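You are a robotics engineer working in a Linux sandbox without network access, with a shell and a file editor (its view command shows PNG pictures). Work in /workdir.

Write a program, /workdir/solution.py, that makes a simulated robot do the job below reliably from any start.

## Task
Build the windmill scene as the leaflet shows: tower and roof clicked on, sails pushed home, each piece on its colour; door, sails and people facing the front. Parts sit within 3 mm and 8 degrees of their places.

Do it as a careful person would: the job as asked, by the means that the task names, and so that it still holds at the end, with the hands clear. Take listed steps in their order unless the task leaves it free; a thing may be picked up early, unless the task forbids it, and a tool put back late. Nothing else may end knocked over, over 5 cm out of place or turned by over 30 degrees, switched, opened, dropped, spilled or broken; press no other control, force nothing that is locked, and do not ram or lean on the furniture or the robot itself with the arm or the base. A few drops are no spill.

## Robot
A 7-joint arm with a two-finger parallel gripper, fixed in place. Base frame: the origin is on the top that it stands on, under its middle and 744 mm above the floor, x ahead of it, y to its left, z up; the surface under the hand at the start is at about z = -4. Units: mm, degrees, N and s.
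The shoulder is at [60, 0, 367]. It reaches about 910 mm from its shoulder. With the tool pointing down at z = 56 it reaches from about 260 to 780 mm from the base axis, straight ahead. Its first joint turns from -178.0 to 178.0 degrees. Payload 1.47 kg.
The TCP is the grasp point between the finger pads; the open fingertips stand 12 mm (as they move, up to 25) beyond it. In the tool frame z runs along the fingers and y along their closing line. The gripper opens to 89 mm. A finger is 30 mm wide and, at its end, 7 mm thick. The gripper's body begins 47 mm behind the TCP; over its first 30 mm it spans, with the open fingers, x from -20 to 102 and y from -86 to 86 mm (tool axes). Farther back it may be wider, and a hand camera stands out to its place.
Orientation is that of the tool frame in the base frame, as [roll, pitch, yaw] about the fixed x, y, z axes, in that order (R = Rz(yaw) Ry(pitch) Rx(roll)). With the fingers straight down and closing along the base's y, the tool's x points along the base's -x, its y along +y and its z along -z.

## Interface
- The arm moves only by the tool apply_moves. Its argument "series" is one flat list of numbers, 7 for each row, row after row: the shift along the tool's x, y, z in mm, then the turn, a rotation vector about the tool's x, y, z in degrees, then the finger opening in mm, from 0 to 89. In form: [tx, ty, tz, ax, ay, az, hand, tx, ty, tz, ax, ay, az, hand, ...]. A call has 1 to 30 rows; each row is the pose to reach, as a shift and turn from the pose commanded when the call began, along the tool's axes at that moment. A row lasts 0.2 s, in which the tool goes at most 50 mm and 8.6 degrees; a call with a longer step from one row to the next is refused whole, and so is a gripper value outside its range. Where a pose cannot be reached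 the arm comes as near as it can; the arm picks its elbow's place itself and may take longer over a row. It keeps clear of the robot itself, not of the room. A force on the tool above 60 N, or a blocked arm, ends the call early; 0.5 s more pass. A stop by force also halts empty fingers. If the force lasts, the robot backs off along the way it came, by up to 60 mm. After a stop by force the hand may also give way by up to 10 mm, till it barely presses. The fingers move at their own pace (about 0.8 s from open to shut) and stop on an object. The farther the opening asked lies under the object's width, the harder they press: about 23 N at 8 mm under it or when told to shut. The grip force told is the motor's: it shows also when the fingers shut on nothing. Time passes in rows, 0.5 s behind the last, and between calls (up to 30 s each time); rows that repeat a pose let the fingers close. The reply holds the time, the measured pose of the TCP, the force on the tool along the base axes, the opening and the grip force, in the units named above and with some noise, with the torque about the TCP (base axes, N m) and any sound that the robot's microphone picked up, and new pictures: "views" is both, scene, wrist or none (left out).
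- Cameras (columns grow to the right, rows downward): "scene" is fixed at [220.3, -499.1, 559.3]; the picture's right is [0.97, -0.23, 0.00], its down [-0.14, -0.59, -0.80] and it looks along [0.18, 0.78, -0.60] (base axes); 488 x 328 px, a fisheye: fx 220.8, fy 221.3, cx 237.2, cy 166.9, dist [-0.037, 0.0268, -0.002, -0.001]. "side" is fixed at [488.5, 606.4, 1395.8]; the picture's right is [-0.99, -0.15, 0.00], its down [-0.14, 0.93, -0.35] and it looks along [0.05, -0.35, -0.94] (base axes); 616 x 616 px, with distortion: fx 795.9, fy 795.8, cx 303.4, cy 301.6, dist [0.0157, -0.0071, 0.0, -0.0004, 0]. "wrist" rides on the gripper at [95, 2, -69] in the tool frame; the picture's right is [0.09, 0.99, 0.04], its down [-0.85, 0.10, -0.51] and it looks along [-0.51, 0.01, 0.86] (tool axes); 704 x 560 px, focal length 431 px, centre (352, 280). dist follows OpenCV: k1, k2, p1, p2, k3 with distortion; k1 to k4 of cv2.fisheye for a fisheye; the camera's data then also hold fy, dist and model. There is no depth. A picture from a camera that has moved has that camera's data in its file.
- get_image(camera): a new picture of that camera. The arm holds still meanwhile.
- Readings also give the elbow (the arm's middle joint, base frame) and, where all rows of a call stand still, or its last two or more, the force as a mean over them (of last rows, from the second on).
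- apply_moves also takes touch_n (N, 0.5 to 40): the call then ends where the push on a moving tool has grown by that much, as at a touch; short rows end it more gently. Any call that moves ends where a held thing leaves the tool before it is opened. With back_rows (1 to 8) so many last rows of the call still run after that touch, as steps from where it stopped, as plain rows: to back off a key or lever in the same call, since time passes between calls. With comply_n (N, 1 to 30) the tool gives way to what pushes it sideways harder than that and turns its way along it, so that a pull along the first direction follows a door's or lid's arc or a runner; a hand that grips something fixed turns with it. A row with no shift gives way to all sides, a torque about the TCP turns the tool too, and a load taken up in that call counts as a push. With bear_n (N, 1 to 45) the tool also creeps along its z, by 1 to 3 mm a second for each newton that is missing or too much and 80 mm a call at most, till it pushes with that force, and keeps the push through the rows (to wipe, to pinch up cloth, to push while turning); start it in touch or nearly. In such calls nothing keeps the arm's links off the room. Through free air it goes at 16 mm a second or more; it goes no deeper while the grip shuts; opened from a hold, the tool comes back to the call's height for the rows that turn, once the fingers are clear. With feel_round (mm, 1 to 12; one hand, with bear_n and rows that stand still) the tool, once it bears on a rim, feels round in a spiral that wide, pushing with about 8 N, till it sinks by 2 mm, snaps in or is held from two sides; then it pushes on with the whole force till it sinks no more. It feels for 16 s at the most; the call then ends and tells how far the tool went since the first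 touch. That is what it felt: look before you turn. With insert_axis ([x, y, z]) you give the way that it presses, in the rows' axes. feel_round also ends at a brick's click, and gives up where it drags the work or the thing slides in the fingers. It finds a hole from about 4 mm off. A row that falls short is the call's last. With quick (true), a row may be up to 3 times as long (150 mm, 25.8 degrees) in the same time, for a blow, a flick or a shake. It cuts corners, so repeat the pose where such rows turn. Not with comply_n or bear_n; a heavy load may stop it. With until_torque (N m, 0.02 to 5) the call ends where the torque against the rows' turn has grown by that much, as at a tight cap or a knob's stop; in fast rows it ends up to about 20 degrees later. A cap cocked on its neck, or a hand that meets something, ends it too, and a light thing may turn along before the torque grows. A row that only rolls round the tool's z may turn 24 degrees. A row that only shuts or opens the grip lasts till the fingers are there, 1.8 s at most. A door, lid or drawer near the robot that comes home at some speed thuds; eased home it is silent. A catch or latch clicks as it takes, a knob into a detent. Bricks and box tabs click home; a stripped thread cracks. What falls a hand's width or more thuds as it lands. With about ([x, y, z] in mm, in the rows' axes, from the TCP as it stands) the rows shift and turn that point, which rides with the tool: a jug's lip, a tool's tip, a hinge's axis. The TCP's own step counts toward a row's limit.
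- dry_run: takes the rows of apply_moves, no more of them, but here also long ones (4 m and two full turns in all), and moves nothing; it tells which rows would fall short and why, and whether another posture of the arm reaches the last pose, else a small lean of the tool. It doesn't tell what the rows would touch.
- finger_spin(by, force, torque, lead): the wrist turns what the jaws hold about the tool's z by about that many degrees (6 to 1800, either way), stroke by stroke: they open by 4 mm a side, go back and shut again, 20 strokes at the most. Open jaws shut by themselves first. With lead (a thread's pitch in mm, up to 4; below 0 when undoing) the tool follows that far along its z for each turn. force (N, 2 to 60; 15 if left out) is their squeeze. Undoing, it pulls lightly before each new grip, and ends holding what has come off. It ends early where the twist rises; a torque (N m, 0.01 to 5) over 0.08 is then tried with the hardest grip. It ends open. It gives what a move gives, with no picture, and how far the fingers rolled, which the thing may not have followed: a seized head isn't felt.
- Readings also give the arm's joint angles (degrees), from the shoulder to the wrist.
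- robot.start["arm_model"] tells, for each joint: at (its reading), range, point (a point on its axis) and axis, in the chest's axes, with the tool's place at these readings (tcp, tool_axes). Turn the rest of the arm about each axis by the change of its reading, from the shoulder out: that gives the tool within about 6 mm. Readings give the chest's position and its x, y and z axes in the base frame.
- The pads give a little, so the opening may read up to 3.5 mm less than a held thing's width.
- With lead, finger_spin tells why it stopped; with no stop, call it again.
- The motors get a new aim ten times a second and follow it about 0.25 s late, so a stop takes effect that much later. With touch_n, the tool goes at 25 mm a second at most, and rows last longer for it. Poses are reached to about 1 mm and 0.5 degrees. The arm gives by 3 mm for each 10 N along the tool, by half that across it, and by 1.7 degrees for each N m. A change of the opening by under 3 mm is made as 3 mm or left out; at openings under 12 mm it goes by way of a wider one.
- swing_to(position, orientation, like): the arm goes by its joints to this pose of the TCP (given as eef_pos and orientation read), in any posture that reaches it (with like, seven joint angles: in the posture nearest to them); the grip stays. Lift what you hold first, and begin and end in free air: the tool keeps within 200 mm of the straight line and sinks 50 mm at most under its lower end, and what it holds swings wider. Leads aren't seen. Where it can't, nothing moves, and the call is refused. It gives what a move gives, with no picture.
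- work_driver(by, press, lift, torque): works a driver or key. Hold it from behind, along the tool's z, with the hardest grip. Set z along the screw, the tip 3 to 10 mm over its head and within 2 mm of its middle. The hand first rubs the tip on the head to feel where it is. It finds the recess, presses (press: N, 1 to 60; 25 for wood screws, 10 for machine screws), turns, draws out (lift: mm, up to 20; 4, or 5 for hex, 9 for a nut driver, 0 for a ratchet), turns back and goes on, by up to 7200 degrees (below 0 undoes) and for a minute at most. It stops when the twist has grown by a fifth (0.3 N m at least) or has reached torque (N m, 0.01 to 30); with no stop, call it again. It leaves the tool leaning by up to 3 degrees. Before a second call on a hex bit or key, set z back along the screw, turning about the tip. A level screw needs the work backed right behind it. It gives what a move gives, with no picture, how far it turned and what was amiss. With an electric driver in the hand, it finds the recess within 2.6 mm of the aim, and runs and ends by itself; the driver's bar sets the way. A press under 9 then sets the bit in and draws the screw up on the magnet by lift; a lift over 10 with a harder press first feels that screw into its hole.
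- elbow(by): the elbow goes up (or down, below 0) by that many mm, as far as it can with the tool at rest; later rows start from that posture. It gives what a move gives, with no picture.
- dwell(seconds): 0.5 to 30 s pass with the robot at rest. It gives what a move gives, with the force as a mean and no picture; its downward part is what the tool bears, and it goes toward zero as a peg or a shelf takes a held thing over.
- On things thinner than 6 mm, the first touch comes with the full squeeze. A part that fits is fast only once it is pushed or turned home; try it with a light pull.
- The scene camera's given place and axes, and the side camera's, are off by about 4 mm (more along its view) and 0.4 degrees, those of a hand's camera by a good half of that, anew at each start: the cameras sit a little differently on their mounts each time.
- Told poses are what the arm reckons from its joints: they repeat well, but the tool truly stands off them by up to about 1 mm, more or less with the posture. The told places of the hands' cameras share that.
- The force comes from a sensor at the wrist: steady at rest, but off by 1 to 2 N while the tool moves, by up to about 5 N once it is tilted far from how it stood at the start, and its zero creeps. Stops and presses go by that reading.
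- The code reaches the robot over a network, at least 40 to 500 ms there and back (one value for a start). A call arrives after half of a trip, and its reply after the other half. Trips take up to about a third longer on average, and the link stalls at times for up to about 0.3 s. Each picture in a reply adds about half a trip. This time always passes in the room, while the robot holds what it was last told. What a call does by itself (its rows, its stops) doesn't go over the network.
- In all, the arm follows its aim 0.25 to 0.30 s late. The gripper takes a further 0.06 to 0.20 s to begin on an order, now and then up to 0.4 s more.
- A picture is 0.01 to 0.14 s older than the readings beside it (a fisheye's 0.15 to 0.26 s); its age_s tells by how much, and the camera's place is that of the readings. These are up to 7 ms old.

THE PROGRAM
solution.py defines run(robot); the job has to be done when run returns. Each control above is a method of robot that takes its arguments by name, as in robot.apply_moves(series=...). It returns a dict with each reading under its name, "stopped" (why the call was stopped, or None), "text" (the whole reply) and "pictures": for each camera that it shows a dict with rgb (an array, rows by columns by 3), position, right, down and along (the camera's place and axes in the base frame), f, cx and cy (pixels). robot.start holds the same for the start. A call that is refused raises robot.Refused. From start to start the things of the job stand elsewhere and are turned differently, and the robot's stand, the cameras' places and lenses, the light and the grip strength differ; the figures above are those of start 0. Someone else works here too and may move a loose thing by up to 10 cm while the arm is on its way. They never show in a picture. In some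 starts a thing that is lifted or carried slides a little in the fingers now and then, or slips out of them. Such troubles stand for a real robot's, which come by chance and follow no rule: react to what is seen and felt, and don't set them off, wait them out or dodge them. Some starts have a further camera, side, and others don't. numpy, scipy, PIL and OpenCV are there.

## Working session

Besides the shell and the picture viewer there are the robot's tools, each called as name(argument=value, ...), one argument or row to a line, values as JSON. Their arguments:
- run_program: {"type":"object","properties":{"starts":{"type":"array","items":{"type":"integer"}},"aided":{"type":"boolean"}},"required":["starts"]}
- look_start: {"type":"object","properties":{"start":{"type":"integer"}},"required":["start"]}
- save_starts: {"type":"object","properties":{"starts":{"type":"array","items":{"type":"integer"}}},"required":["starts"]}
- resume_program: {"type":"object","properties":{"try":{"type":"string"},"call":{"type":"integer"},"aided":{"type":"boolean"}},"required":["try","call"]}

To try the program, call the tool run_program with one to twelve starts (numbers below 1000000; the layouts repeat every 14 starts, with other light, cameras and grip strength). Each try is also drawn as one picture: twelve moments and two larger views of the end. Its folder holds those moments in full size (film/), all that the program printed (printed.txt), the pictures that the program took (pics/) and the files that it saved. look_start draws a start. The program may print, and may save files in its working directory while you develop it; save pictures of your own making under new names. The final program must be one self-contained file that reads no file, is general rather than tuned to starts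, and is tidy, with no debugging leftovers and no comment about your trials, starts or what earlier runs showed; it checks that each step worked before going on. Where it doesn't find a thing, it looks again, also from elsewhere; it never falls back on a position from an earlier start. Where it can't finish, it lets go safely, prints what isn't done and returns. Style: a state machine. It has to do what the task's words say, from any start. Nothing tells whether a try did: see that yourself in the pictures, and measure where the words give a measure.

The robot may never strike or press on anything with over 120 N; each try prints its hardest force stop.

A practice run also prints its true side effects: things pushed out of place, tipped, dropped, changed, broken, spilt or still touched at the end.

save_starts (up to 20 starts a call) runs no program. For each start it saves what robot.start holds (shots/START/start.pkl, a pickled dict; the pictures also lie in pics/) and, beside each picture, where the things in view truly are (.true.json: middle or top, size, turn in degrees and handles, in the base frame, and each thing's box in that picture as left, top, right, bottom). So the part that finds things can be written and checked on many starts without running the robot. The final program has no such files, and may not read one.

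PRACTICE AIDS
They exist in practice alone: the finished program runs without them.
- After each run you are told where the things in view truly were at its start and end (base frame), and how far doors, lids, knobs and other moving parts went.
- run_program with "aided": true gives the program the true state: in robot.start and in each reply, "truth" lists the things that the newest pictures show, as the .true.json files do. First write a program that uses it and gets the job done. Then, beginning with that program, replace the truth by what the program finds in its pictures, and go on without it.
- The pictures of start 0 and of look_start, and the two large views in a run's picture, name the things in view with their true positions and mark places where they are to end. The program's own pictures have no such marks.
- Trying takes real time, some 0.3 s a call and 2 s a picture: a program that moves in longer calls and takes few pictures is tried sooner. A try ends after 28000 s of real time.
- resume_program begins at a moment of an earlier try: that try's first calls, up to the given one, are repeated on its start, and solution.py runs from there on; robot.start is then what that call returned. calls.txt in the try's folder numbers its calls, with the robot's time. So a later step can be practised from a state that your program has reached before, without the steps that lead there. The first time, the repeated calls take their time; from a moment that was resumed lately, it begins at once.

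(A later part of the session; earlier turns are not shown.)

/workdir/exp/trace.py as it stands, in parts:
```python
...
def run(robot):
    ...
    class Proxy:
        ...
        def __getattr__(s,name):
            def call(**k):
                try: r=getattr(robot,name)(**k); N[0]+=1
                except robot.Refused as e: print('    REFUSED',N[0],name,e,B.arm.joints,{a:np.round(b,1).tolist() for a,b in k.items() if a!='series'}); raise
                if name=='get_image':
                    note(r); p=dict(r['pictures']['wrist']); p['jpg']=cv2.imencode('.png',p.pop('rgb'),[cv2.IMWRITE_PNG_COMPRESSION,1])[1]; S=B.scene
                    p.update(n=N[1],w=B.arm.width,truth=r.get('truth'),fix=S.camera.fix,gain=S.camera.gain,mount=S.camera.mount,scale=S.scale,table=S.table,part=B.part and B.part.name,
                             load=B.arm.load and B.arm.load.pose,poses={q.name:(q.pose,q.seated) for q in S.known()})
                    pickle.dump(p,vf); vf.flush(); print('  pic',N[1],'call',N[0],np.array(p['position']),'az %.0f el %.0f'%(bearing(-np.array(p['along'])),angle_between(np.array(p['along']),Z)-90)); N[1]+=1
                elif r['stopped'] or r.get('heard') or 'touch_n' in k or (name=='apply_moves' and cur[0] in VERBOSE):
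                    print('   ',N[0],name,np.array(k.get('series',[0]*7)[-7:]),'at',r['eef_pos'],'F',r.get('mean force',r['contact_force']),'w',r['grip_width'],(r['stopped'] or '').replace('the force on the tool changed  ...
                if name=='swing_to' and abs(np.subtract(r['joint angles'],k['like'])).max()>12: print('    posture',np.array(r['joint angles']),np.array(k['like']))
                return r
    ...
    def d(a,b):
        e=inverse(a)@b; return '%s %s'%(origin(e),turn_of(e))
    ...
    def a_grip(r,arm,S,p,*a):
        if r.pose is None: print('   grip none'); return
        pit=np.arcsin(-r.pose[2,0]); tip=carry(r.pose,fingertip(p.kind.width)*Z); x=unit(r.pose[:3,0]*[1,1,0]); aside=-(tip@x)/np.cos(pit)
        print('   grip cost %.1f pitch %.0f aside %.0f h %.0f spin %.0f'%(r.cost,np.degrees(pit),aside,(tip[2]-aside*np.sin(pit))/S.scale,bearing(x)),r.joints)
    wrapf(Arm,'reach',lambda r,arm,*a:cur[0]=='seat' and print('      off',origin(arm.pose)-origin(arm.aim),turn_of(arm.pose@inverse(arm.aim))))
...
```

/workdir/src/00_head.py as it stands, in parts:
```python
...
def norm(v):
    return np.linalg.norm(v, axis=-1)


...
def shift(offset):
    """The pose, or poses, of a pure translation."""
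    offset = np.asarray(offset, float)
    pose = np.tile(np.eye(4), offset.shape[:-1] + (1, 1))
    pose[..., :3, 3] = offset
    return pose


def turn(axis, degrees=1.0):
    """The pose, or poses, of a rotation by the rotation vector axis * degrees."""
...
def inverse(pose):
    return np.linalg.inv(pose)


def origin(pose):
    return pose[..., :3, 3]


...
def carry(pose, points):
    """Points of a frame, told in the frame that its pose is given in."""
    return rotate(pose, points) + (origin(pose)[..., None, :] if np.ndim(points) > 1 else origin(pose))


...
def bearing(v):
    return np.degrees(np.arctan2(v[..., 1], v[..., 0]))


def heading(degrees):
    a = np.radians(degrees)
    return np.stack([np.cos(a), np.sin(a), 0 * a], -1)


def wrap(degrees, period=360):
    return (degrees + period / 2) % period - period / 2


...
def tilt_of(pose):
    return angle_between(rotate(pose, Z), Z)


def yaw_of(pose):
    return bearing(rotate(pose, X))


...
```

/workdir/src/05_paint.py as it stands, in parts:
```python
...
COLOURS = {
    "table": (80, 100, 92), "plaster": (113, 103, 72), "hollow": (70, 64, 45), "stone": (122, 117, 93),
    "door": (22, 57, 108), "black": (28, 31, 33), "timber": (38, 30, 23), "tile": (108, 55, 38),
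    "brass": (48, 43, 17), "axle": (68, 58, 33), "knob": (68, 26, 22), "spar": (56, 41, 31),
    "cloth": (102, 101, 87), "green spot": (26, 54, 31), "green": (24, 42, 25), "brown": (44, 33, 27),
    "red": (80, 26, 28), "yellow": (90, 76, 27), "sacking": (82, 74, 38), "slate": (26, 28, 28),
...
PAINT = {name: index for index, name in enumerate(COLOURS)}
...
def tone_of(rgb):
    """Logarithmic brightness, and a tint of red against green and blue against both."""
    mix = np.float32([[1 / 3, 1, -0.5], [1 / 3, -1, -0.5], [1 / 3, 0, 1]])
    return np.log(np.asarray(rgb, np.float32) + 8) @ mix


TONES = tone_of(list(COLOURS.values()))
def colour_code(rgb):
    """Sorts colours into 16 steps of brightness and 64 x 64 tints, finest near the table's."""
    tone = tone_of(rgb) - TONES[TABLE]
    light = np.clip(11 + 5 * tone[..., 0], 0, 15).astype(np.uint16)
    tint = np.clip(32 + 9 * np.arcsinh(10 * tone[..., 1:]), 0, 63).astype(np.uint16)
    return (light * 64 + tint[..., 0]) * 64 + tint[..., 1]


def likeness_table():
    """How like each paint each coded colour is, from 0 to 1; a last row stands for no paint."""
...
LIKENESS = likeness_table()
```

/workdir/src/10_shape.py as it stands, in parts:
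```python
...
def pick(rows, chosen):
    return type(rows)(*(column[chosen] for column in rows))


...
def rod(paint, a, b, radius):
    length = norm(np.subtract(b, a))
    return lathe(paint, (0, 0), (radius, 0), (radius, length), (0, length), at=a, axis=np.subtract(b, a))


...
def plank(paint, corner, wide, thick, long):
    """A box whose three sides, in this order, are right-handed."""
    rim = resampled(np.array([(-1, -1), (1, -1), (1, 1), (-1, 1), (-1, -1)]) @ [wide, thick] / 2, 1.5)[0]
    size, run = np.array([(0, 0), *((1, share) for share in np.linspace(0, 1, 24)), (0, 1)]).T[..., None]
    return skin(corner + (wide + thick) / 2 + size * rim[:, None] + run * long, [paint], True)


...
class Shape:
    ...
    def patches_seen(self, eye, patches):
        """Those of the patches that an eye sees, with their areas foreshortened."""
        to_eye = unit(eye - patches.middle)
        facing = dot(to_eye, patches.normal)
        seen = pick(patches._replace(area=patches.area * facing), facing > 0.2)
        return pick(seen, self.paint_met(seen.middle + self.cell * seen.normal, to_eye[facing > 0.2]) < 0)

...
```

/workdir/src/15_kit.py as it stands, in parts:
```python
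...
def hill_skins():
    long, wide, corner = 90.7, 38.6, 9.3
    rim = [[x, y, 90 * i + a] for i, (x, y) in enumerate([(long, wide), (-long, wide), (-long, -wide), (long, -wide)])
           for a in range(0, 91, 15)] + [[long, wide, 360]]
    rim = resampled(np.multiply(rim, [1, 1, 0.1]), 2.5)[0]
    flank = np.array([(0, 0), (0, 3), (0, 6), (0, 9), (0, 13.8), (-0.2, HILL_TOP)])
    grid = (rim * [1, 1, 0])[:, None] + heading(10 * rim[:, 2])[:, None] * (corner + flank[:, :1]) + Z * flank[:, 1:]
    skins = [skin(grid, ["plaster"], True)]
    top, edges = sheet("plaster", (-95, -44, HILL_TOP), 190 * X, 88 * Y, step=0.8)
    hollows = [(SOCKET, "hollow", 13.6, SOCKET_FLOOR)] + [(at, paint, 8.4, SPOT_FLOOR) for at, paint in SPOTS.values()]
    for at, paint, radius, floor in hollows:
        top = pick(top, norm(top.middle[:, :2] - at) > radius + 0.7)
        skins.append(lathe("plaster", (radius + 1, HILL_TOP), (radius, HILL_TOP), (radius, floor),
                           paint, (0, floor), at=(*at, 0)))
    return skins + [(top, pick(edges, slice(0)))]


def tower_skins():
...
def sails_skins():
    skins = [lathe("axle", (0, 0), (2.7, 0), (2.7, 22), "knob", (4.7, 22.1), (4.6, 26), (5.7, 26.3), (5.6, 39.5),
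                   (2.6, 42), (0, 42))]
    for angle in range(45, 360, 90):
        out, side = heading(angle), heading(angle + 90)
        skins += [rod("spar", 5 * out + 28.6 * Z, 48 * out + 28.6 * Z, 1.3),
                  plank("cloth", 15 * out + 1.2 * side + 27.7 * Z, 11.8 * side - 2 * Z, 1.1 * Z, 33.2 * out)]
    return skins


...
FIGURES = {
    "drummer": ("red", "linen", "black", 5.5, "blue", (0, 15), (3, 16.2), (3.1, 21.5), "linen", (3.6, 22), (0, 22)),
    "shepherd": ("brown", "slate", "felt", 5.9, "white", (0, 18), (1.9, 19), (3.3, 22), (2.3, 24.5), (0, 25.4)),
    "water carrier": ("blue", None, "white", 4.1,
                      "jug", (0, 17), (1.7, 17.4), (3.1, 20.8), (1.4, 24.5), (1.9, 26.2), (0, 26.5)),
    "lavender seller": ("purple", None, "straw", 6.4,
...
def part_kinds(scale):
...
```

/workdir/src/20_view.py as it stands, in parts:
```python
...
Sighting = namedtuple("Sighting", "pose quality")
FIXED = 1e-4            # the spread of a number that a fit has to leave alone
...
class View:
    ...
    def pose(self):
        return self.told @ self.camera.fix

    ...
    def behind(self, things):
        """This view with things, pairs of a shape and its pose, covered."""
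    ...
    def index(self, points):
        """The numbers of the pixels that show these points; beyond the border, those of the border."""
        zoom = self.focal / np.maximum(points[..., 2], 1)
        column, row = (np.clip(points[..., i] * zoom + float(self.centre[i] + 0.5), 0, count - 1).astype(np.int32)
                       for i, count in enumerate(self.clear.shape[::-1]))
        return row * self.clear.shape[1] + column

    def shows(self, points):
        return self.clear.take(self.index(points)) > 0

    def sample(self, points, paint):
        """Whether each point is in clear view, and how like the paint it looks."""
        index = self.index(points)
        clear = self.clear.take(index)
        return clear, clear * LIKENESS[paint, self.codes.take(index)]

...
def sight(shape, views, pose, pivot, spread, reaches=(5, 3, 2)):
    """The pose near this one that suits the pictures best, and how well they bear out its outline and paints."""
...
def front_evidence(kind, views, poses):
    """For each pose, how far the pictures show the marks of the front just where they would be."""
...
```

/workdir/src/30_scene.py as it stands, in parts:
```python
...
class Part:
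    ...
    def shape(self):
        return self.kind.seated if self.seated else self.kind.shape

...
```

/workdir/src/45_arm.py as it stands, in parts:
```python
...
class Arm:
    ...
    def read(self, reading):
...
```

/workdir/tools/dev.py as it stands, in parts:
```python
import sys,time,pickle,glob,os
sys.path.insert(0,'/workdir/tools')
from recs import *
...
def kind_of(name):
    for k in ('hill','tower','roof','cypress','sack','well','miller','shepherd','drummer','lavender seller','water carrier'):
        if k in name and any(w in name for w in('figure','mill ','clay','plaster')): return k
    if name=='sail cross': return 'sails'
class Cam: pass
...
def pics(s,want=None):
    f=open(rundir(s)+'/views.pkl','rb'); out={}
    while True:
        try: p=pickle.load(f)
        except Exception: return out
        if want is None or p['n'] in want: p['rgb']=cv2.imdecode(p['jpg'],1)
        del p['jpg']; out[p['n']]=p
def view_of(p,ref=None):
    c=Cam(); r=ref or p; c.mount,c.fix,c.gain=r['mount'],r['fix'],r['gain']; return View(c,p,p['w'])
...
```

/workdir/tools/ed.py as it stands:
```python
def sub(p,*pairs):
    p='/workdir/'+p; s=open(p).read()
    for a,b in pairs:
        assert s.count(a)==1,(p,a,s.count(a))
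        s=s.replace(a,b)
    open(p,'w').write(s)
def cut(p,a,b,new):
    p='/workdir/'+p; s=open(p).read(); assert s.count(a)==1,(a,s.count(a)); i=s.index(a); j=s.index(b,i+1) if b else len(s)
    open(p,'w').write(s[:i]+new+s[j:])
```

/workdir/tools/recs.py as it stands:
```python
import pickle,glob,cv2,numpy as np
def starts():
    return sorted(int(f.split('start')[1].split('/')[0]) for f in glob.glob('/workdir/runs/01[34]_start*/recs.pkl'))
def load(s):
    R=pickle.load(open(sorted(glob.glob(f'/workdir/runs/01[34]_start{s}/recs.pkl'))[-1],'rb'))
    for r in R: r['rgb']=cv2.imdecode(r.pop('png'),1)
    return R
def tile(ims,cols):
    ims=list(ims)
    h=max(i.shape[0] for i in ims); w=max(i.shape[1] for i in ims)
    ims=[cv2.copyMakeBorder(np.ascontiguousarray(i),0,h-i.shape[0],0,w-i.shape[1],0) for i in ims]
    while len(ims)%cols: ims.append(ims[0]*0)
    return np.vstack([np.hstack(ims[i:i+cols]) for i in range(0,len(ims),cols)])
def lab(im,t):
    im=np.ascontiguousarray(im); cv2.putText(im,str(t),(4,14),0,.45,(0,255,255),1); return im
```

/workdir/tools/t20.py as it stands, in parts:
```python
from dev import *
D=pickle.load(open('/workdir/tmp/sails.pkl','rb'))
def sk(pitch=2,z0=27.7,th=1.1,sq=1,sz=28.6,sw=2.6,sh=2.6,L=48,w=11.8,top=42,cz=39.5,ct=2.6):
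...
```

```bash
cd /workdir && cat > tmp/e1.py <<'E'
import sys; sys.path.insert(0,'/workdir/tools')
from ed import *
cut('src/15_kit.py','''        skins += [rod("spar", 5 * out''','''    return skins

''','''        skins += [plank("spar", 5 * out - 1.1 * side + 27 * Z, 2.2 * side, 2.8 * Z, 42.7 * out),
                  plank("cloth", 15 * out + 1.2 * side + 27.9 * Z, 11.7 * side, 0.9 * Z, 32.9 * out)]
''')
E
python tmp/e1.py; cd tools; cat > t21.py <<'E'
from dev import *
D=[d for d in pickle.load(open('/workdir/tmp/sails.pkl','rb')) if d[1]=='SEAT']
F=FIXED; variants=[None,[F,1,2,F,2,2],[1,1,1,F,.5,2],[1,1,1,F,F,2],[.3,1,.3,F,.1,2]]; E=[]
for name,k,ps,q in D:
    K=part_kinds(q['scale'])['sails']; p=ps[0]; v=view_of(p); pose=v.tool@p['load']; t=[t for t in p['truth'] if t['name']=='sail cross'][0]
    pinch=pose@shift(K.middle)@turn(Z,bearing(p['load'][1,:3])+90); row=[]
    h=bearing(pose[:3,2]); th=h+wrap(t['yaw']+90-h,180); th=th if abs(th-h)<4 else h
    ax=heading(th)*np.sin(np.radians(t['tilt']))+Z*np.cos(np.radians(t['tilt'])); tip=t['centre']-21*q['scale']*ax; B=np.array([np.cross(Z,heading(th)),Z,heading(th)])
    for sp in variants:
        r=Sighting(pose,0) if sp is None else sight(K.shape,[v],pose,pinch,sp,(8,4,2)); row.append(np.r_[B@(origin(r.pose)-tip),r.quality])
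    E.append(row); print(name[-7:],'pitch %.0f'%np.degrees(np.arcsin(-p['load'][0,2])),*np.round(row,1)[:,:3],np.round(row,2)[2,3])
    r=sight(K.shape,[v],pose,pinch,variants[2],(8,4,2)); fr=inverse(v.pose)@r.pose; seen=K.shape.patches_seen(origin(inverse(fr)),K.shape.patches); pts=carry(fr,seen.middle); ok=v.shows(pts)
    col=(v.rgb*v.camera.gain).reshape(-1,3)[v.index(pts)]; lk=v.sample(pts,seen.paint)[1]
    if len(sys.argv)>1: print('     ',*[(n,np.median(col[m],0).astype(int).tolist(),round(float(lk[m].mean()),1)) for n in ('axle','knob','spar','cloth') for m in [ok&(seen.paint==PAINT[n])] if m.sum()>3])
print(np.sqrt((np.array(E)**2).mean(0)))
E
python t21.py c
```

```text
start44 pitch -75 [ 0.7  0.1 -0.8] [ 0.6  0.5 -0.4] [-0.4 -0.2 -2.7] [-0.5 -0.3 -2.7] [-0.3 -0.1 -2.3] 0.43
      ('axle', [70, 64, 46], 0.5) ('knob', [33, 23, 19], 0.3) ('spar', [34, 25, 17], 0.7) ('cloth', [61, 61, 45], 0.6)
start45 pitch 60 [-0.2 -0.6  0.1] [ 0.1 -0.6  0.6] [-0.2 -2.2  0.7] [-0.4 -1.6  0.7] [ 0.1 -0.8  0.6] 0.4
      ('axle', [116, 105, 36], 0.3) ('knob', [92, 24, 12], 0.3) ('spar', [62, 48, 34], 0.9) ('cloth', [170, 173, 166], 0.6)
start46 pitch 45 [ 0.5  0.2 -0.7] [ 0.6  0.3 -0.5] [ 0.6  0.3 -0.5] [ 0.6  0.4 -0.5] [ 0.7  0.3 -0.5] 0.38
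      ('axle', [130, 104, 47], 0.2) ('knob', [84, 39, 35], 0.6) ('spar', [50, 39, 27], 0.8) ('cloth', [123, 126, 106], 0.9)
start48 pitch -60 [-0.   0.7  0.8] [ 0.   0.9 -2.8] [ 0.   1.  -2.6] [-0.1  0.8 -2.7] [-0.   0.8 -2.7] 0.45
      ('knob', [15, 7, 3], 0.4) ('spar', [38, 28, 18], 0.8) ('cloth', [62, 60, 45], 0.5)
start50 pitch 60 [-0.6 -0.1  0.2] [-0.8  0.   0.3] [-0.5 -0.6  0.3] [-0.4 -0.9  0.4] [-0.7 -0.1  0.3] 0.44
      ('axle', [149, 126, 54], 0.2) ('knob', [83, 30, 28], 0.5) ('spar', [77, 51, 39], 0.8) ('cloth', [208, 208, 189], 0.5)
start51 pitch 45 [0.2 1.2 2.2] [1.  0.9 1.7] [ 1.  -0.3  1.6] [ 0.6 -0.2  1.1] [1.1 0.3 1.6] 0.28
      ('axle', [133, 113, 46], 0.2) ('knob', [101, 41, 28], 0.4) ('spar', [67, 48, 30], 0.6) ('cloth', [157, 161, 139], 0.9)
start52 pitch 45 [ 0.8 -0.5  1.3] [0.7 0.  1.5] [0.7 0.9 1.7] [0.6 0.3 1.9] [0.7 0.6 1.7] 0.3
      ('axle', [86, 74, 40], 0.4) ('knob', [72, 27, 24], 0.6) ('spar', [59, 41, 31], 0.8)
start53 pitch -75 [-0.2  0.6  0.3] [-0.2 -1.1 -2.1] [-0.3 -0.5 -1.2] [-0.4  1.   0.1] [-0.3  1.   0.4] 0.48
      ('axle', [89, 70, 51], 0.5) ('knob', [52, 29, 25], 0.4) ('spar', [42, 34, 27], 0.8) ('cloth', [77, 78, 68], 0.7)
start56 pitch 60 [-0.4  0.4  0.5] [-0.8  0.6 -0.3] [-0.7  0.3 -0.2] [ 0.4 -0.6 -0.1] [-0.8  0.6 -0.3] 0.4
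      ('axle', [110, 96, 57], 0.5) ('knob', [83, 27, 30], 0.6) ('spar', [53, 39, 34], 0.8) ('cloth', [147, 152, 160], 0.4)
start57 pitch -45 [ 0.5 -1.1  1.7] [ 2.6 -0.2  2.8] [ 0.9 -0.6  0.8] [ 0.9 -0.6  0.8] [ 0.9 -0.6  1.2] 0.61
      ('knob', [32, 9, 6], 0.5) ('spar', [39, 29, 21], 0.8) ('cloth', [91, 88, 78], 0.7)
[[0.48 0.65 1.06 0.  ]
 [1.01 0.63 1.61 0.42]
 [0.62 0.88 1.48 0.42]
 [0.54 0.79 1.46 0.42]
 [0.64 0.59 1.43 0.42]]
```

```bash
cd /workdir && awk '/^== /{on=($0~/roof/)} on' runs/018_start54/log.txt | grep -v -E "off|posture|refit (hill|tower)" | sed 's/apply_moves //; s/  */ /g; s/ call [0-9]* \[.*//' | cut -c1-140 | awk '/== PRESS/{p++} p<1 || (p==1 && n++<9)' | tr '\n' ';' | cut -c1-3800; echo; echo; awk '/^== /{on=($0~/tower/)} on' runs/018_start55/log.txt | grep -v -E "off|posture|refit (hill|tower)" | sed 's/apply_moves //; s/  */ /g; s/ call [0-9]* \[.*//' | cut -c1-140 | head -62 | tr '\n' ';'
```

```text
== INSPECT roof call 132 t 176 cpu 17; pic 32; LOST roof watch;SETBACK inspect: the roof is no longer where it was;== RECOVER roof call 135 t 179 cpu 18;== SEARCH roof call 135 t 179 cpu 18; pic 33; pic 34; pic 35; pic 36; pic 37; pic 38; pic 39; pic 40; pic 41; pic 42; pic 43; pic 44; search roof 12 True [0.66, 0.41, 0.63, 0.33, 0.03] [165.9 548.4 33.5] ERR [-0.1 -0.6 -0.1] yaw -34.4 tilt 0.0/0;== INSPECT roof call 163 t 206 cpu 19; pic 45; pic 46; search roof 2 True [0.67, 0.24, 0.26, 0.26, 0.64] [165.7 548.6 34.2] ERR [-0.3 -0.4 0.5] yaw -86.1 tilt 0.0/0; pic 47; find_front roof 3 q 0.63 [-0.1 0.1 0. ] [-0. 0. -0.3] ERR [-0.2 -0.4 0.5] yaw -126.4 tilt 0.0/0;== PICK roof call 174 t 219 cpu 20; grip cost 0.7 pitch -0 aside -0 h 11 spin 165 [ 79. 33.3 0. 107.1 0. 39.6 75.4]; pic 48; confirm_place roof 1 q 0.70 [-0.3 0.3 -0. ] [-0. -0. 0.] ERR [-0.5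 -0.1 0.5] yaw -126.4 tilt 0.0/0; 179 [-0. -0. 76.5 0. 0. -0. 70.3] at [165.3, 549.0, 31.5] F [0.16, -0.02, 0.21] w 70.0 ; gripped 57.1 27.6 of 58.3;== SEAT roof call 182 t 228 cpu 21; pic 49; measure_load roof 1 q 0.53 [-0. 0.4 -0. ] [-0. 0. -0.] ERR [-0. 0. 0.6] yaw -125.7 tilt 0.1/0; 186 [-0. 0.7 65.5 -0. 0. 0.1 0. ] at [399.1, 453.1, 180.1] F [0.16, -0.04, -0.4] w 57.1 ; pic 50; measure_load roof 1 q 0.47 [-0. 0. 0.] [-0. -0.2 -0.1] ERR [-0.2 -0.6 0.7] yaw -125.8 tilt 0.2/0; 188 [-0. -0.1 10.1 0. -0.2 -0.1 0. ] at [399.0, 453.2, 169.6] F [0.19, 0.05, -0.29] w 57.1 ; 189 [ 0. 0. 18.3 0. -0. -0. 0. ] at [399.1, 453.4, 156.2] F [0.2, -0.1, 0.9] w 57.1 stopped in row 16: tou ; 190 [ 0. 0. 0. 0. -0. -0. 0.] at [399.1, 453.4, 156.3] F [0.17, 0.03, 0.66] w 57.1 ; 191 [ 0. 0. 0. 0. -0. -0. 70.3] at [399.1, 453.4, 156.2] F [0.16, 0.02, 0.31] w 70.0 ; 192 [ -0.2 -0.6 -89.7 -0. 0.2 0. 70.3] at [398.2, 452.4, 245.7] F [0.3, 0.0, 0.3] w 70.0 ;== CHECK roof call 192 t 240 cpu 21; pic 51; pic 52; <genexpr> roof 2 q 0.52 [0.3 0.4 1.1] [-0.6 0.1 -0.7] ERR [ 0.3 -0.5 1.3] yaw -126.3 tilt 0.7/0; SITS roof True [0. 0.5 1.1] [-0.7 0.3 -0.9];== PRESS roof call 197 t 245 cpu 22; 198 [-0. 0. -0. 0. 0. 0. 0.] at [374.9, 492.9, 233.7] F [0.58, -0.21, -0.06] w 0.0 ; gripped 0.0 22.9 of 58.3; pic 53; refit roof 1 q 0.63 [ 0.2 0. -0.6] [-0. 0. -0.] ERR [ 0.2 -0.6 1.3] yaw -126.4 tilt 0.0/0; 201 [-0. -0. 38. -0. 0. -0. 0.] at [397.9, 453.5, 221.2] F [0.29, 0.05, 0.16] w 0.0 ; 202 [-0. 0. 24. -0. 0. -0. 0.] at [398.3, 453.8, 208.0] F [0.2, 0.2, 0.5] w 0.0 stopped in row 14: tou snap; 203 [ 0. -0. 2. -0. 0. -0. 0.] at [398.6, 454.0, 207.1] F [0.0, 0.0, 2.5] w 0.0 ; 204 [-0. -0.1 2. -0. 0. -0. 0. ] at [398.6, 454.1, 207.0] F [-1.3, -1.7, 6.0] w 0.0 ;


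== INSPECT tower call 43 t 64 cpu 10; pic 17; pic 18; search tower 2 True [0.33, 0.24, 0.17, 0.21, 0.63, 0.4] [ 97.2 423.4 21.7] ERR [ 0.3 -0.1 -1.2] yaw 88.9 tilt 91.1/91;== PICK tower call 49 t 70 cpu 11; grip cost 6.2 pitch 45 aside -0 h 38 spin 60 [ 93.6 48.8 -3.9 83.3 -6.7 94. 155.2]; pic 19; confirm_place tower 1 q 0.79 [ 0.9 -1.5 0. ] [ 0. -0. -0.] ERR [ 1.2 -1.6 -1.2] yaw 88.9 tilt 91.1/91; 55 [-54.3 -13.6 52.2 -0. 0. -0. 71.6] at [94.8, 436.4, 35.6] F [0.0, -0.02, -0.01] w 72.0 ; gripped 59.2 27.5 of 59.6;== PARK tower call 58 t 84 cpu 14; pic 20; measure_load tower 1 q 0.78 [-0.7 0. -0.2] [-0.1 -0.4 -0.7] ERR [ 1.5 -1.8 -2.1] yaw 90.7 tilt 91.4/91; 60 swing_to [0 0 0 0 0 0 0] at [96.1, 472.1, 194.5] F [-0.7, -0.6, -0.1] w 9.2 the held thing left the tool; the commanded pose is now the ;SETBACK park: the part slipped from the fingers;== RECOVER tower call 60 t 87 cpu 14; LOST tower recover;== SEARCH tower call 62 t 88 cpu 14; pic 21; pic 22; pic 23; pic 24; pic 25; pic 26; pic 27; pic 28; pic 29; pic 30; pic 31; pic 32; pic 33; pic 34; search tower 14 True [0.32, 0.18, 0.64, 0.16, 0.03, 0.44] [ -0.2 466.1 19.7] ERR [ 1.7 -0.4 -3.3] yaw 15.3 tilt 90.7/91;== INSPECT tower call 96 t 123 cpu 16; pic 35; pic 36; search tower 2 True [0.35, 0.13, 0.2, 0.18, 0.61, 0.29] [ -1.3 467.1 21.9] ERR [ 0.7 0.6 -1.1] yaw 18.7 tilt 91.0/91;== PICK tower call 105 t 132 cpu 17; grip cost 10.3 pitch 45 aside -9 h 38 spin 15 [ 96.4 61.5 -0.8 59.5 2.3 107.8 157.2]; pic 37; confirm_place tower 1 q 0.67 [ 0.4 -1.8 0. ] [-0. -0. -0.] ERR [ 1.1 -1.3 -1.1] yaw 18.7 tilt 91.0/91; 112 [-52.3 -24. 50.4 0. -0. -0. 71.6] at [2.5, 475.3, 40.9] F [0.03, -0.25, 0.03] w 72.0 ; gripped 59.6 28.1 of 59.6;== PARK tower call 115 t 146 cpu 20; pic 38; measure_load tower 1 q 0.65 [-0.8 0. -0.1] [ 0. -0.5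 -0. ] ERR [ 1.7 -1.1 -2.1] yaw 25.4 tilt 91.4/91; 121 [22.9 -0. 22.4 0. -0. 0. 0. ] at [140.8, 462.6, 68.6] F [-0.2, 0.0, -0.4] w 59.6 stopped in row 19: tou ;== INSPECT tower call 123 t 158 cpu 20; pic 39; pic 40; search tower 2 True [0.21, 0.31, 0.32, 0.56, 0.55] [130.2 479.3 61.7] ERR [ 0.2 -0.7 -1. ] yaw 131.4 tilt 0.0/0; pic 41; find_front tower 3 q 0.59 [ 0.7 -0.4 -0. ] [ 0. -0. -3.2] ERR [ 0.8 -0.2 -1. ] yaw 0.2 tilt 0.0/0;== PICK tower call 136 t 170 cpu 21; grip cost 1.8 pitch -0 aside -0 h 38 spin 30 [ 81.6 16.1 -0. 124.5 -0. 39.5 -20.6]; pic 42; confirm_place tower 1 q 0.64 [-0.6 -0.4 -0. ] [ 0. -0. 0.] ERR [ 0.2 -0.6 -1. ] yaw 0.2 tilt 0.0/0; 141 [-0. -0. 76.5 0. 0. -0. 71.6] at [130.2, 479.5, 81.8] F [0.22, -0.03, -0.14] w 72.0 ; gripped 67.2 26.3 of 59.6;SETBACK pick: the fingers did not close on the tower;== RECOVER tower call 143 t 177 cpu 21;== INSPECT tower call 144 t 178 cpu 21;
```

```bash
cd /workdir/tools; python show.py 54 45-47 51 52 part=roof size=290 next plain; cat > t22.py <<'E'
# front evidence census
from dev import *
import re
out=[]
for d in sorted(glob.glob('/workdir/runs/01[7-9]_start*')+glob.glob('/workdir/runs/02*_start*')):
    log=open(d+'/log.txt').read(); groups=[]
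    for b in log.split('== '):
        g=[int(n) for n in re.findall(r'  pic (\d+)',b)]; m=re.match(r'(INSPECT|CHECK) (.*) call',b)
        if m and len(g)>=2 and 'LOST' not in b and (m[2] in FIGURES or m[2] in('roof','tower')): groups.append((m[1],m[2],g))
    seen=set(); groups=[g for g in groups[::-1] if not (g[:2] in seen or seen.add(g[:2]))]
    P=pics(os.path.basename(d),[n for *_,g in groups for n in g]); K=None
    for k,nm,g in groups:
        if g[-1]+1 not in P or not P[g[0]]['truth']: continue
        q=P[g[-1]+1]; K=K or part_kinds(q['scale'])
        if nm not in q['poses']: continue
        pose=q['poses'][nm][0]; ts=[t for n in g for t in P[n]['truth'] if kind_of(t['name'])==nm]
        if tilt_of(pose)>15 or not ts: continue
        pose=pose@turn(Z,ts[-1]['yaw']-yaw_of(pose)); V=[view_of(P[n],q) for n in g]; mid=carry(pose,K[nm].middle)
        V=[v.behind((K[o].shape,po[0]) for o,po in q['poses'].items() if o in K and o!=nm and norm(carry(po[0],K[o].middle)-origin(v.pose))<norm(mid-origin(v.pose))) for v in V]
        A=np.arange(0,360,4); e=front_evidence(K[nm],V,pose@turn(Z,A)); az=[wrap(bearing(origin(v.pose)-mid)-yaw_of(pose)+90) for v in V]
        out.append((d[-11:],k,nm,g,az,e))
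pickle.dump(out,open('/workdir/tmp/front.pkl','wb'))
E
python t22.py; python - <<'E'
import sys; sys.path.insert(0,'/workdir/tools')
from dev import *
A=np.arange(0,360,4); near=abs(wrap(A))<25
for nm in ['roof','tower',*FIGURES]:
    r=[]
    for d,k,n,g,az,e in pickle.load(open('/workdir/tmp/front.pkl','rb')):
        if n==nm: s=np.maximum(e,.3*e).sum(1); r.append((k[0]+d[-2:],round(100*s[near].max()),round(100*s[abs(wrap(A))>50].max())))
    print(nm,len(r),' '.join('%s:%d/%d'%x for x in sorted(r,key=lambda x:x[1]-x[2])[:(30 if nm=='roof' else 8)]))
E
```

```text
roof 26 C54:0/9 I54:0/4 C45:3/0 C46:5/1 I56:5/0 C48:10/0 C51:19/8 I46:14/0 I53:26/11 I48:17/0 C50:17/0 C43:19/0 C42:20/0 I50:20/-2 C56:22/0 I45:23/0 I52:25/0 I42:27/0 I44:27/0 C52:29/0 I51:31/1 C57:32/0 I43:33/0 C44:34/0 C53:34/0 I57:37/0
tower 29 C44:-3/0 C52:-3/0 C47:-2/0 C50:-2/0 C51:-2/0 C54:-1/0 C56:-1/0 C42:2/0
drummer 24 C44:1/0 C55:3/0 C50:4/0 C54:4/0 I44:4/-1 C47:5/0 C51:5/0 C48:7/0
shepherd 23 C55:-3/0 C51:-2/0 C44:-1/0 C50:-1/0 C54:0/0 C47:2/0 I51:7/4 C46:5/1
water carrier 21 I47:7/-1 I53:6/-2 I50:15/0 C47:16/0 C51:16/0 I54:15/-1 I48:17/0 I51:17/0
lavender seller 21 I44:6/1 C55:12/3 I51:10/0 I50:11/0 I54:11/0 I47:12/0 C51:15/3 C50:17/3
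miller 21 C45:2/0 C48:6/1 C51:7/2 I51:4/-1 I45:6/-2 C47:10/0 I48:8/-2 I54:8/-2
```

View /workdir/tmp/a.png

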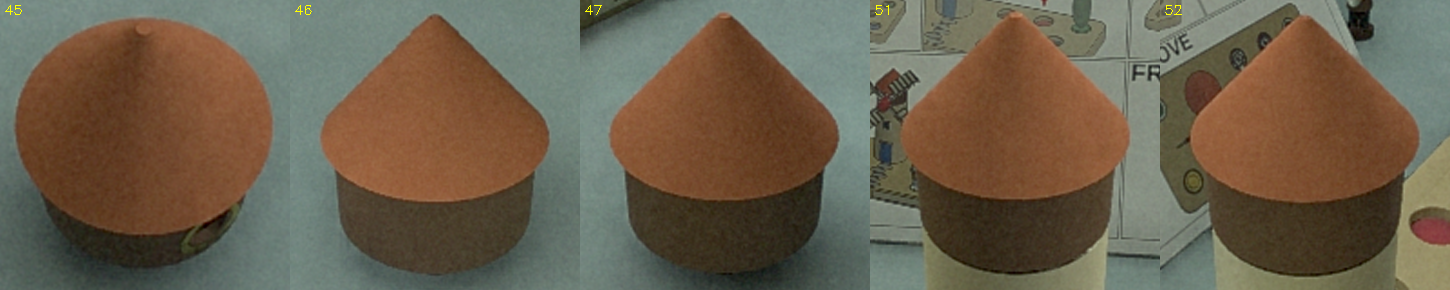

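```bash
cd /workdir/tools; python - <<'E'
s=open('t22.py').read()
s=s.replace("A=np.arange(0,360,4); e=front_evidence(K[nm],V,pose@turn(Z,A));","""A=np.arange(0,360,4); kind=K[nm]; e=[]
        pat=pick(kind.shape.patches,np.isin(kind.shape.patches.paint,kind.marks[1:])); back=pick(kind.shape.patches,kind.shape.patches.paint==kind.marks[0])
        for v in V:
            rgb=(cv2.GaussianBlur(np.float32(v.rgb),(0,0),.8)*v.camera.gain).reshape(-1,3); rows=[]
            for i,po in enumerate(pose@turn(Z,A)):
                fr=inverse(v.pose)@po; sn=kind.shape.patches_seen(origin(inverse(fr)),pat); pts=carry(fr,sn.middle); ok=v.shows(pts)
                rows.append(np.c_[np.full(len(pts),i),sn.paint,sn.area/pat.area.sum(),rgb[v.index(pts)]][ok])
            fr=inverse(v.pose)@pose; sn=kind.shape.patches_seen(origin(inverse(fr)),back); pts=carry(fr,sn.middle)
            e.append((np.float32(np.vstack(rows)),rgb[v.index(pts)][v.shows(pts)],kind.marks))
       """)
open('t22.py','w').write(s)
E
python t22.py; cat > t23.py <<'E'
from dev import *
D=pickle.load(open('/workdir/tmp/front.pkl','rb')); A=np.arange(0,360,4); near=abs(wrap(A))<25; far=abs(wrap(A))>50; C=np.array(list(COLOURS.values()),float); N=list(COLOURS)
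def ev(e,lt,lb,c=.35):
    out=[]
    for rows,back,marks in e:
        g=np.log((C[marks[0]]+8)/(np.median(back,0)+8)) if len(back) else np.zeros(3); m=g.mean(); g=np.exp(np.clip(g-m,-lt,lt)+np.clip(m,-lb,lb))
        code=colour_code(np.maximum((rows[:,3:]+8)*g-8,0)); like=LIKENESS[rows[:,1].astype(int),code]; plain=LIKENESS[marks[0],code]
        out.append(np.bincount(rows[:,0].astype(int),rows[:,2]*(like*like/(like+plain+.05)-c),90))
    e=np.array(out).T; return np.maximum(e,.3*e).sum(1)
if __name__=='__main__':
  for lt,lb in ((0,0),(0,1),(.1,1),(.3,1),(.3,0)):
    print(lt,lb)
    for nm in ['roof','tower',*FIGURES]:
        r=np.array([(s[near].max(),s[far].max()) for d,k,n,g,az,e in D if n==nm and min(np.abs(az))<55 and d[-2:]+nm!='54roof' for s in [ev(e,lt,lb)]])
        f=np.array([ev(e,lt,lb)[far].max() for d,k,n,g,az,e in D if n==nm])
        print('   ',nm[:8],'true',np.round(100*np.sort(r[:,0])[[0,1,2,4,8]]).astype(int),'false',np.round(100*np.sort(f)[-4:]).astype(int),end=';')
    print()
  for nm in ('tower','shepherd','roof'):
    print(nm,[(k[0]+d[-2:],np.median(rows[rows[:,0]==0][:,3:],0).astype(int).tolist(),np.median(back,0).astype(int).tolist()) for d,k,n,g,az,e in D[::2] if n==nm for a,(rows,back,m) in zip(az,e) if abs(a)<30 and (rows[:,0]==0).any()][:9])
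E
python t23.py
```

```text
0 0
    roof true [ 3  5  5 14 19] false [ 4  8  9 11];    tower true [-3 -3 -2 -2  2] false [0 0 0 0];    drummer true [1 3 4 4 6] false [0 0 0 0];    shepherd true [-3 -2 -1  0  5] false [0 1 3 4];    water ca true [ 6  7 15 16 17] false [0 0 0 0];    lavender true [ 6 10 11 12 16] false [3 3 3 3];    miller true [2 4 6 7 9] false [0 1 2 2];
0 1
    roof true [ 4  5  6 13 19] false [ 4  7  9 12];    tower true [-3 -2 -2 -2  3] false [0 0 0 0];    drummer true [2 3 4 4 6] false [0 0 0 0];    shepherd true [-3 -2 -1  1  6] false [1 1 4 5];    water ca true [ 7  7 15 16 17] false [0 0 0 0];    lavender true [ 7 10 11 12 16] false [2 2 2 3];    miller true [-1  3  4  7  9] false [0 0 0 0];
0.1 1
    roof true [ 2  9 11 18 20] false [0 0 0 0];    tower true [-2 -1  2  4  6] false [0 0 0 0];    drummer true [1 2 2 2 5] false [0 0 0 0];    shepherd true [-1  0  2  6  9] false [1 5 5 7];    water ca true [ 0  1  5  6 10] false [0 0 0 0];    lavender true [ 0  6  8 10 12] false [1 1 1 2];    miller true [-2  3  5  7 10] false [0 0 0 0];
0.3 1
    roof true [ 2  9 11 19 21] false [0 0 0 0];    tower true [-2 -1  2  4  7] false [0 0 0 0];    drummer true [1 1 2 2 4] false [0 0 0 0];    shepherd true [-1  0  2  6  9] false [1 5 5 7];    water ca true [0 0 1 3 4] false [0 0 0 0];    lavender true [ 0  5  6  9 12] false [0 1 1 2];    miller true [-3  3  5  7 10] false [0 0 0 0];
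0.3 0
    roof true [ 4 10 11 19 22] false [0 0 0 0];    tower true [-2 -1  2  2  6] false [0 0 0 0];    drummer true [1 1 2 2 4] false [0 0 0 0];    shepherd true [-2  0  2  5  9] false [1 5 5 7];    water ca true [0 0 1 3 4] false [0 0 0 0];    lavender true [ 0  4  6  9 12] false [0 1 2 2];    miller true [-2  5  6  7 10] false [0 0 1 2];
tower [('C42', [12, 22, 42], [75, 65, 50]), ('C43', [16, 44, 83], [107, 91, 78]), ('C44', [16, 27, 39], [68, 62, 46]), ('C45', [10, 23, 42], [73, 67, 50]), ('C46', [11, 22, 38], [66, 64, 43]), ('C47', [23, 40, 59], [91, 92, 63]), ('C48', [17, 31, 57], [72, 67, 48]), ('C50', [15, 27, 42], [81, 76, 50]), ('C51', [16, 29, 43], [87, 80, 51])]
shepherd [('C44', [72, 72, 60], [24, 17, 14]), ('C45', [77, 77, 70], [32, 22, 15]), ('C46', [79, 82, 69], [34, 24, 16]), ('C47', [103, 108, 88], [37, 32, 24]), ('C48', [63, 63, 56], [23, 16, 11]), ('C50', [96, 94, 79], [35, 25, 18]), ('C51', [85, 84, 67], [45, 33, 24]), ('C53', [113, 119, 115], [40, 31, 25]), ('C54', [79, 78, 61], [32, 24, 18])]
roof [('C42', [40, 30, 9], [27, 17, 10]), ('C43', [55, 42, 20], [59, 41, 29]), ('C44', [39, 33, 11], [31, 21, 12]), ('C45', [44, 37, 7], [31, 21, 10]), ('C46', [51, 44, 8], [32, 22, 11]), ('C48', [44, 40, 8], [35, 27, 14]), ('C50', [51, 43, 12], [38, 26, 14]), ('C51', [52, 45, 11], [35, 26, 11]), ('C52', [45, 36, 13], [30, 19, 13])]
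```

```bash
cd /workdir/tools; cat > t24.py <<'E'
import t23, dev
from t23 import *
def trial(nm,paint,rgb,lt):
    old=dev.TONES[PAINT[paint]].copy(); dev.TONES[PAINT[paint]]=tone_of(rgb); t23.LIKENESS=dev.likeness_table()
    o=[]
    for kk in 'IC':
        r=np.array([s[near].max() for d,k,n,g,az,e in D if n==nm and k[0]==kk and min(np.abs(az))<55 and d[-2:]+nm!='54roof' for s in [ev(e,lt,0)]]); o+=[kk,np.round(100*np.sort(r)[[0,1,2,4]]).astype(int)]
    print(nm,paint,rgb,lt,*o,'false',np.round(100*np.sort([ev(e,lt,0)[far].max() for d,k,n,g,az,e in D if n==nm])[-3:]).astype(int)); dev.TONES[PAINT[paint]]=old
for c in ((22,57,108),(21,46,82),(20,42,72)): trial('tower','door',c,.1)
for c in ((48,43,17),(48,43,14),(50,43,19)): trial('roof','brass',c,.1)
for c in ((118,123,118),(108,110,100),(100,101,88)):
    for lt in (0,.05): trial('shepherd','white',c,lt)
for nm in ('drummer','miller','water carrier','lavender seller'):
    for pa in set(D[[x[2] for x in D].index(nm)][5][0][2]):
        for kk in 'IC':
            v=[np.median(back if pa==m[0] else rows[s][:,3:],0) for d,k,n,g,az,e in D if n==nm and k[0]==kk for a,(rows,back,m) in zip(az,e) if abs(a)<50 for s in [(rows[:,0]==0)&(rows[:,1]==pa)] if s.any() or pa==m[0]]
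            print(*([nm[:5],N[pa],COLOURS[N[pa]]] if kk=='I' else []),np.median(v,0).astype(int),end=' ')
    print()
E
python t24.py
```

```text
tower door (22, 57, 108) 0.1 I [ 2  7  8 11] C [-2 -1  2  3] false [0 0 0]
tower door (21, 46, 82) 0.1 I [21 21 22 25] C [ 7 14 17 22] false [0 0 0]
tower door (20, 42, 72) 0.1 I [14 18 23 26] C [ 9 13 20 26] false [0 0 0]
roof brass (48, 43, 17) 0.1 I [ 5 10 11 19] C [14 18 19 25] false [0 0 0]
roof brass (48, 43, 14) 0.1 I [-1  0  3  7] C [ 2  4 15 26] false [0 0 0]
roof brass (50, 43, 19) 0.1 I [ 6 12 13 18] C [11 12 19 26] false [0 0 0]
shepherd white (118, 123, 118) 0 I [4 5 6 8] C [-3 -2 -1  0] false [1 3 4]
shepherd white (118, 123, 118) 0.05 I [2 5 8 9] C [-2  0  5  6] false [5 5 7]
shepherd white (108, 110, 100) 0 I [7 7 8 9] C [5 8 9 9] false [1 3 4]
shepherd white (108, 110, 100) 0.05 I [4 6 6 8] C [ 7  8  9 10] false [2 3 3]
shepherd white (100, 101, 88) 0 I [6 6 7 7] C [ 8  9  9 12] false [0 2 4]
shepherd white (100, 101, 88) 0.05 I [2 4 4 6] C [ 6  7  9 12] false [0 2 2]
drumm red (80, 26, 28) [62 21 20] [60 20 18] drumm blue (24, 42, 82) [18 32 58] [18 26 45] 
mille white (118, 123, 118) [ 96 102  97] [90 93 78] mille bread (66, 50, 29) [71 54 31] [61 46 25] 
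water linen (86, 86, 76) [87 91 79] [69 73 64] water blue (24, 42, 82) [23 43 75] [25 41 65] water jug (33, 60, 40) [30 56 34] [29 49 29] 
laven linen (86, 86, 76) [74 78 63] [72 72 61] laven bread (66, 50, 29) [50 43 22] [58 41 24] laven purple (49, 33, 76) [37 26 57] [44 27 54] 
```

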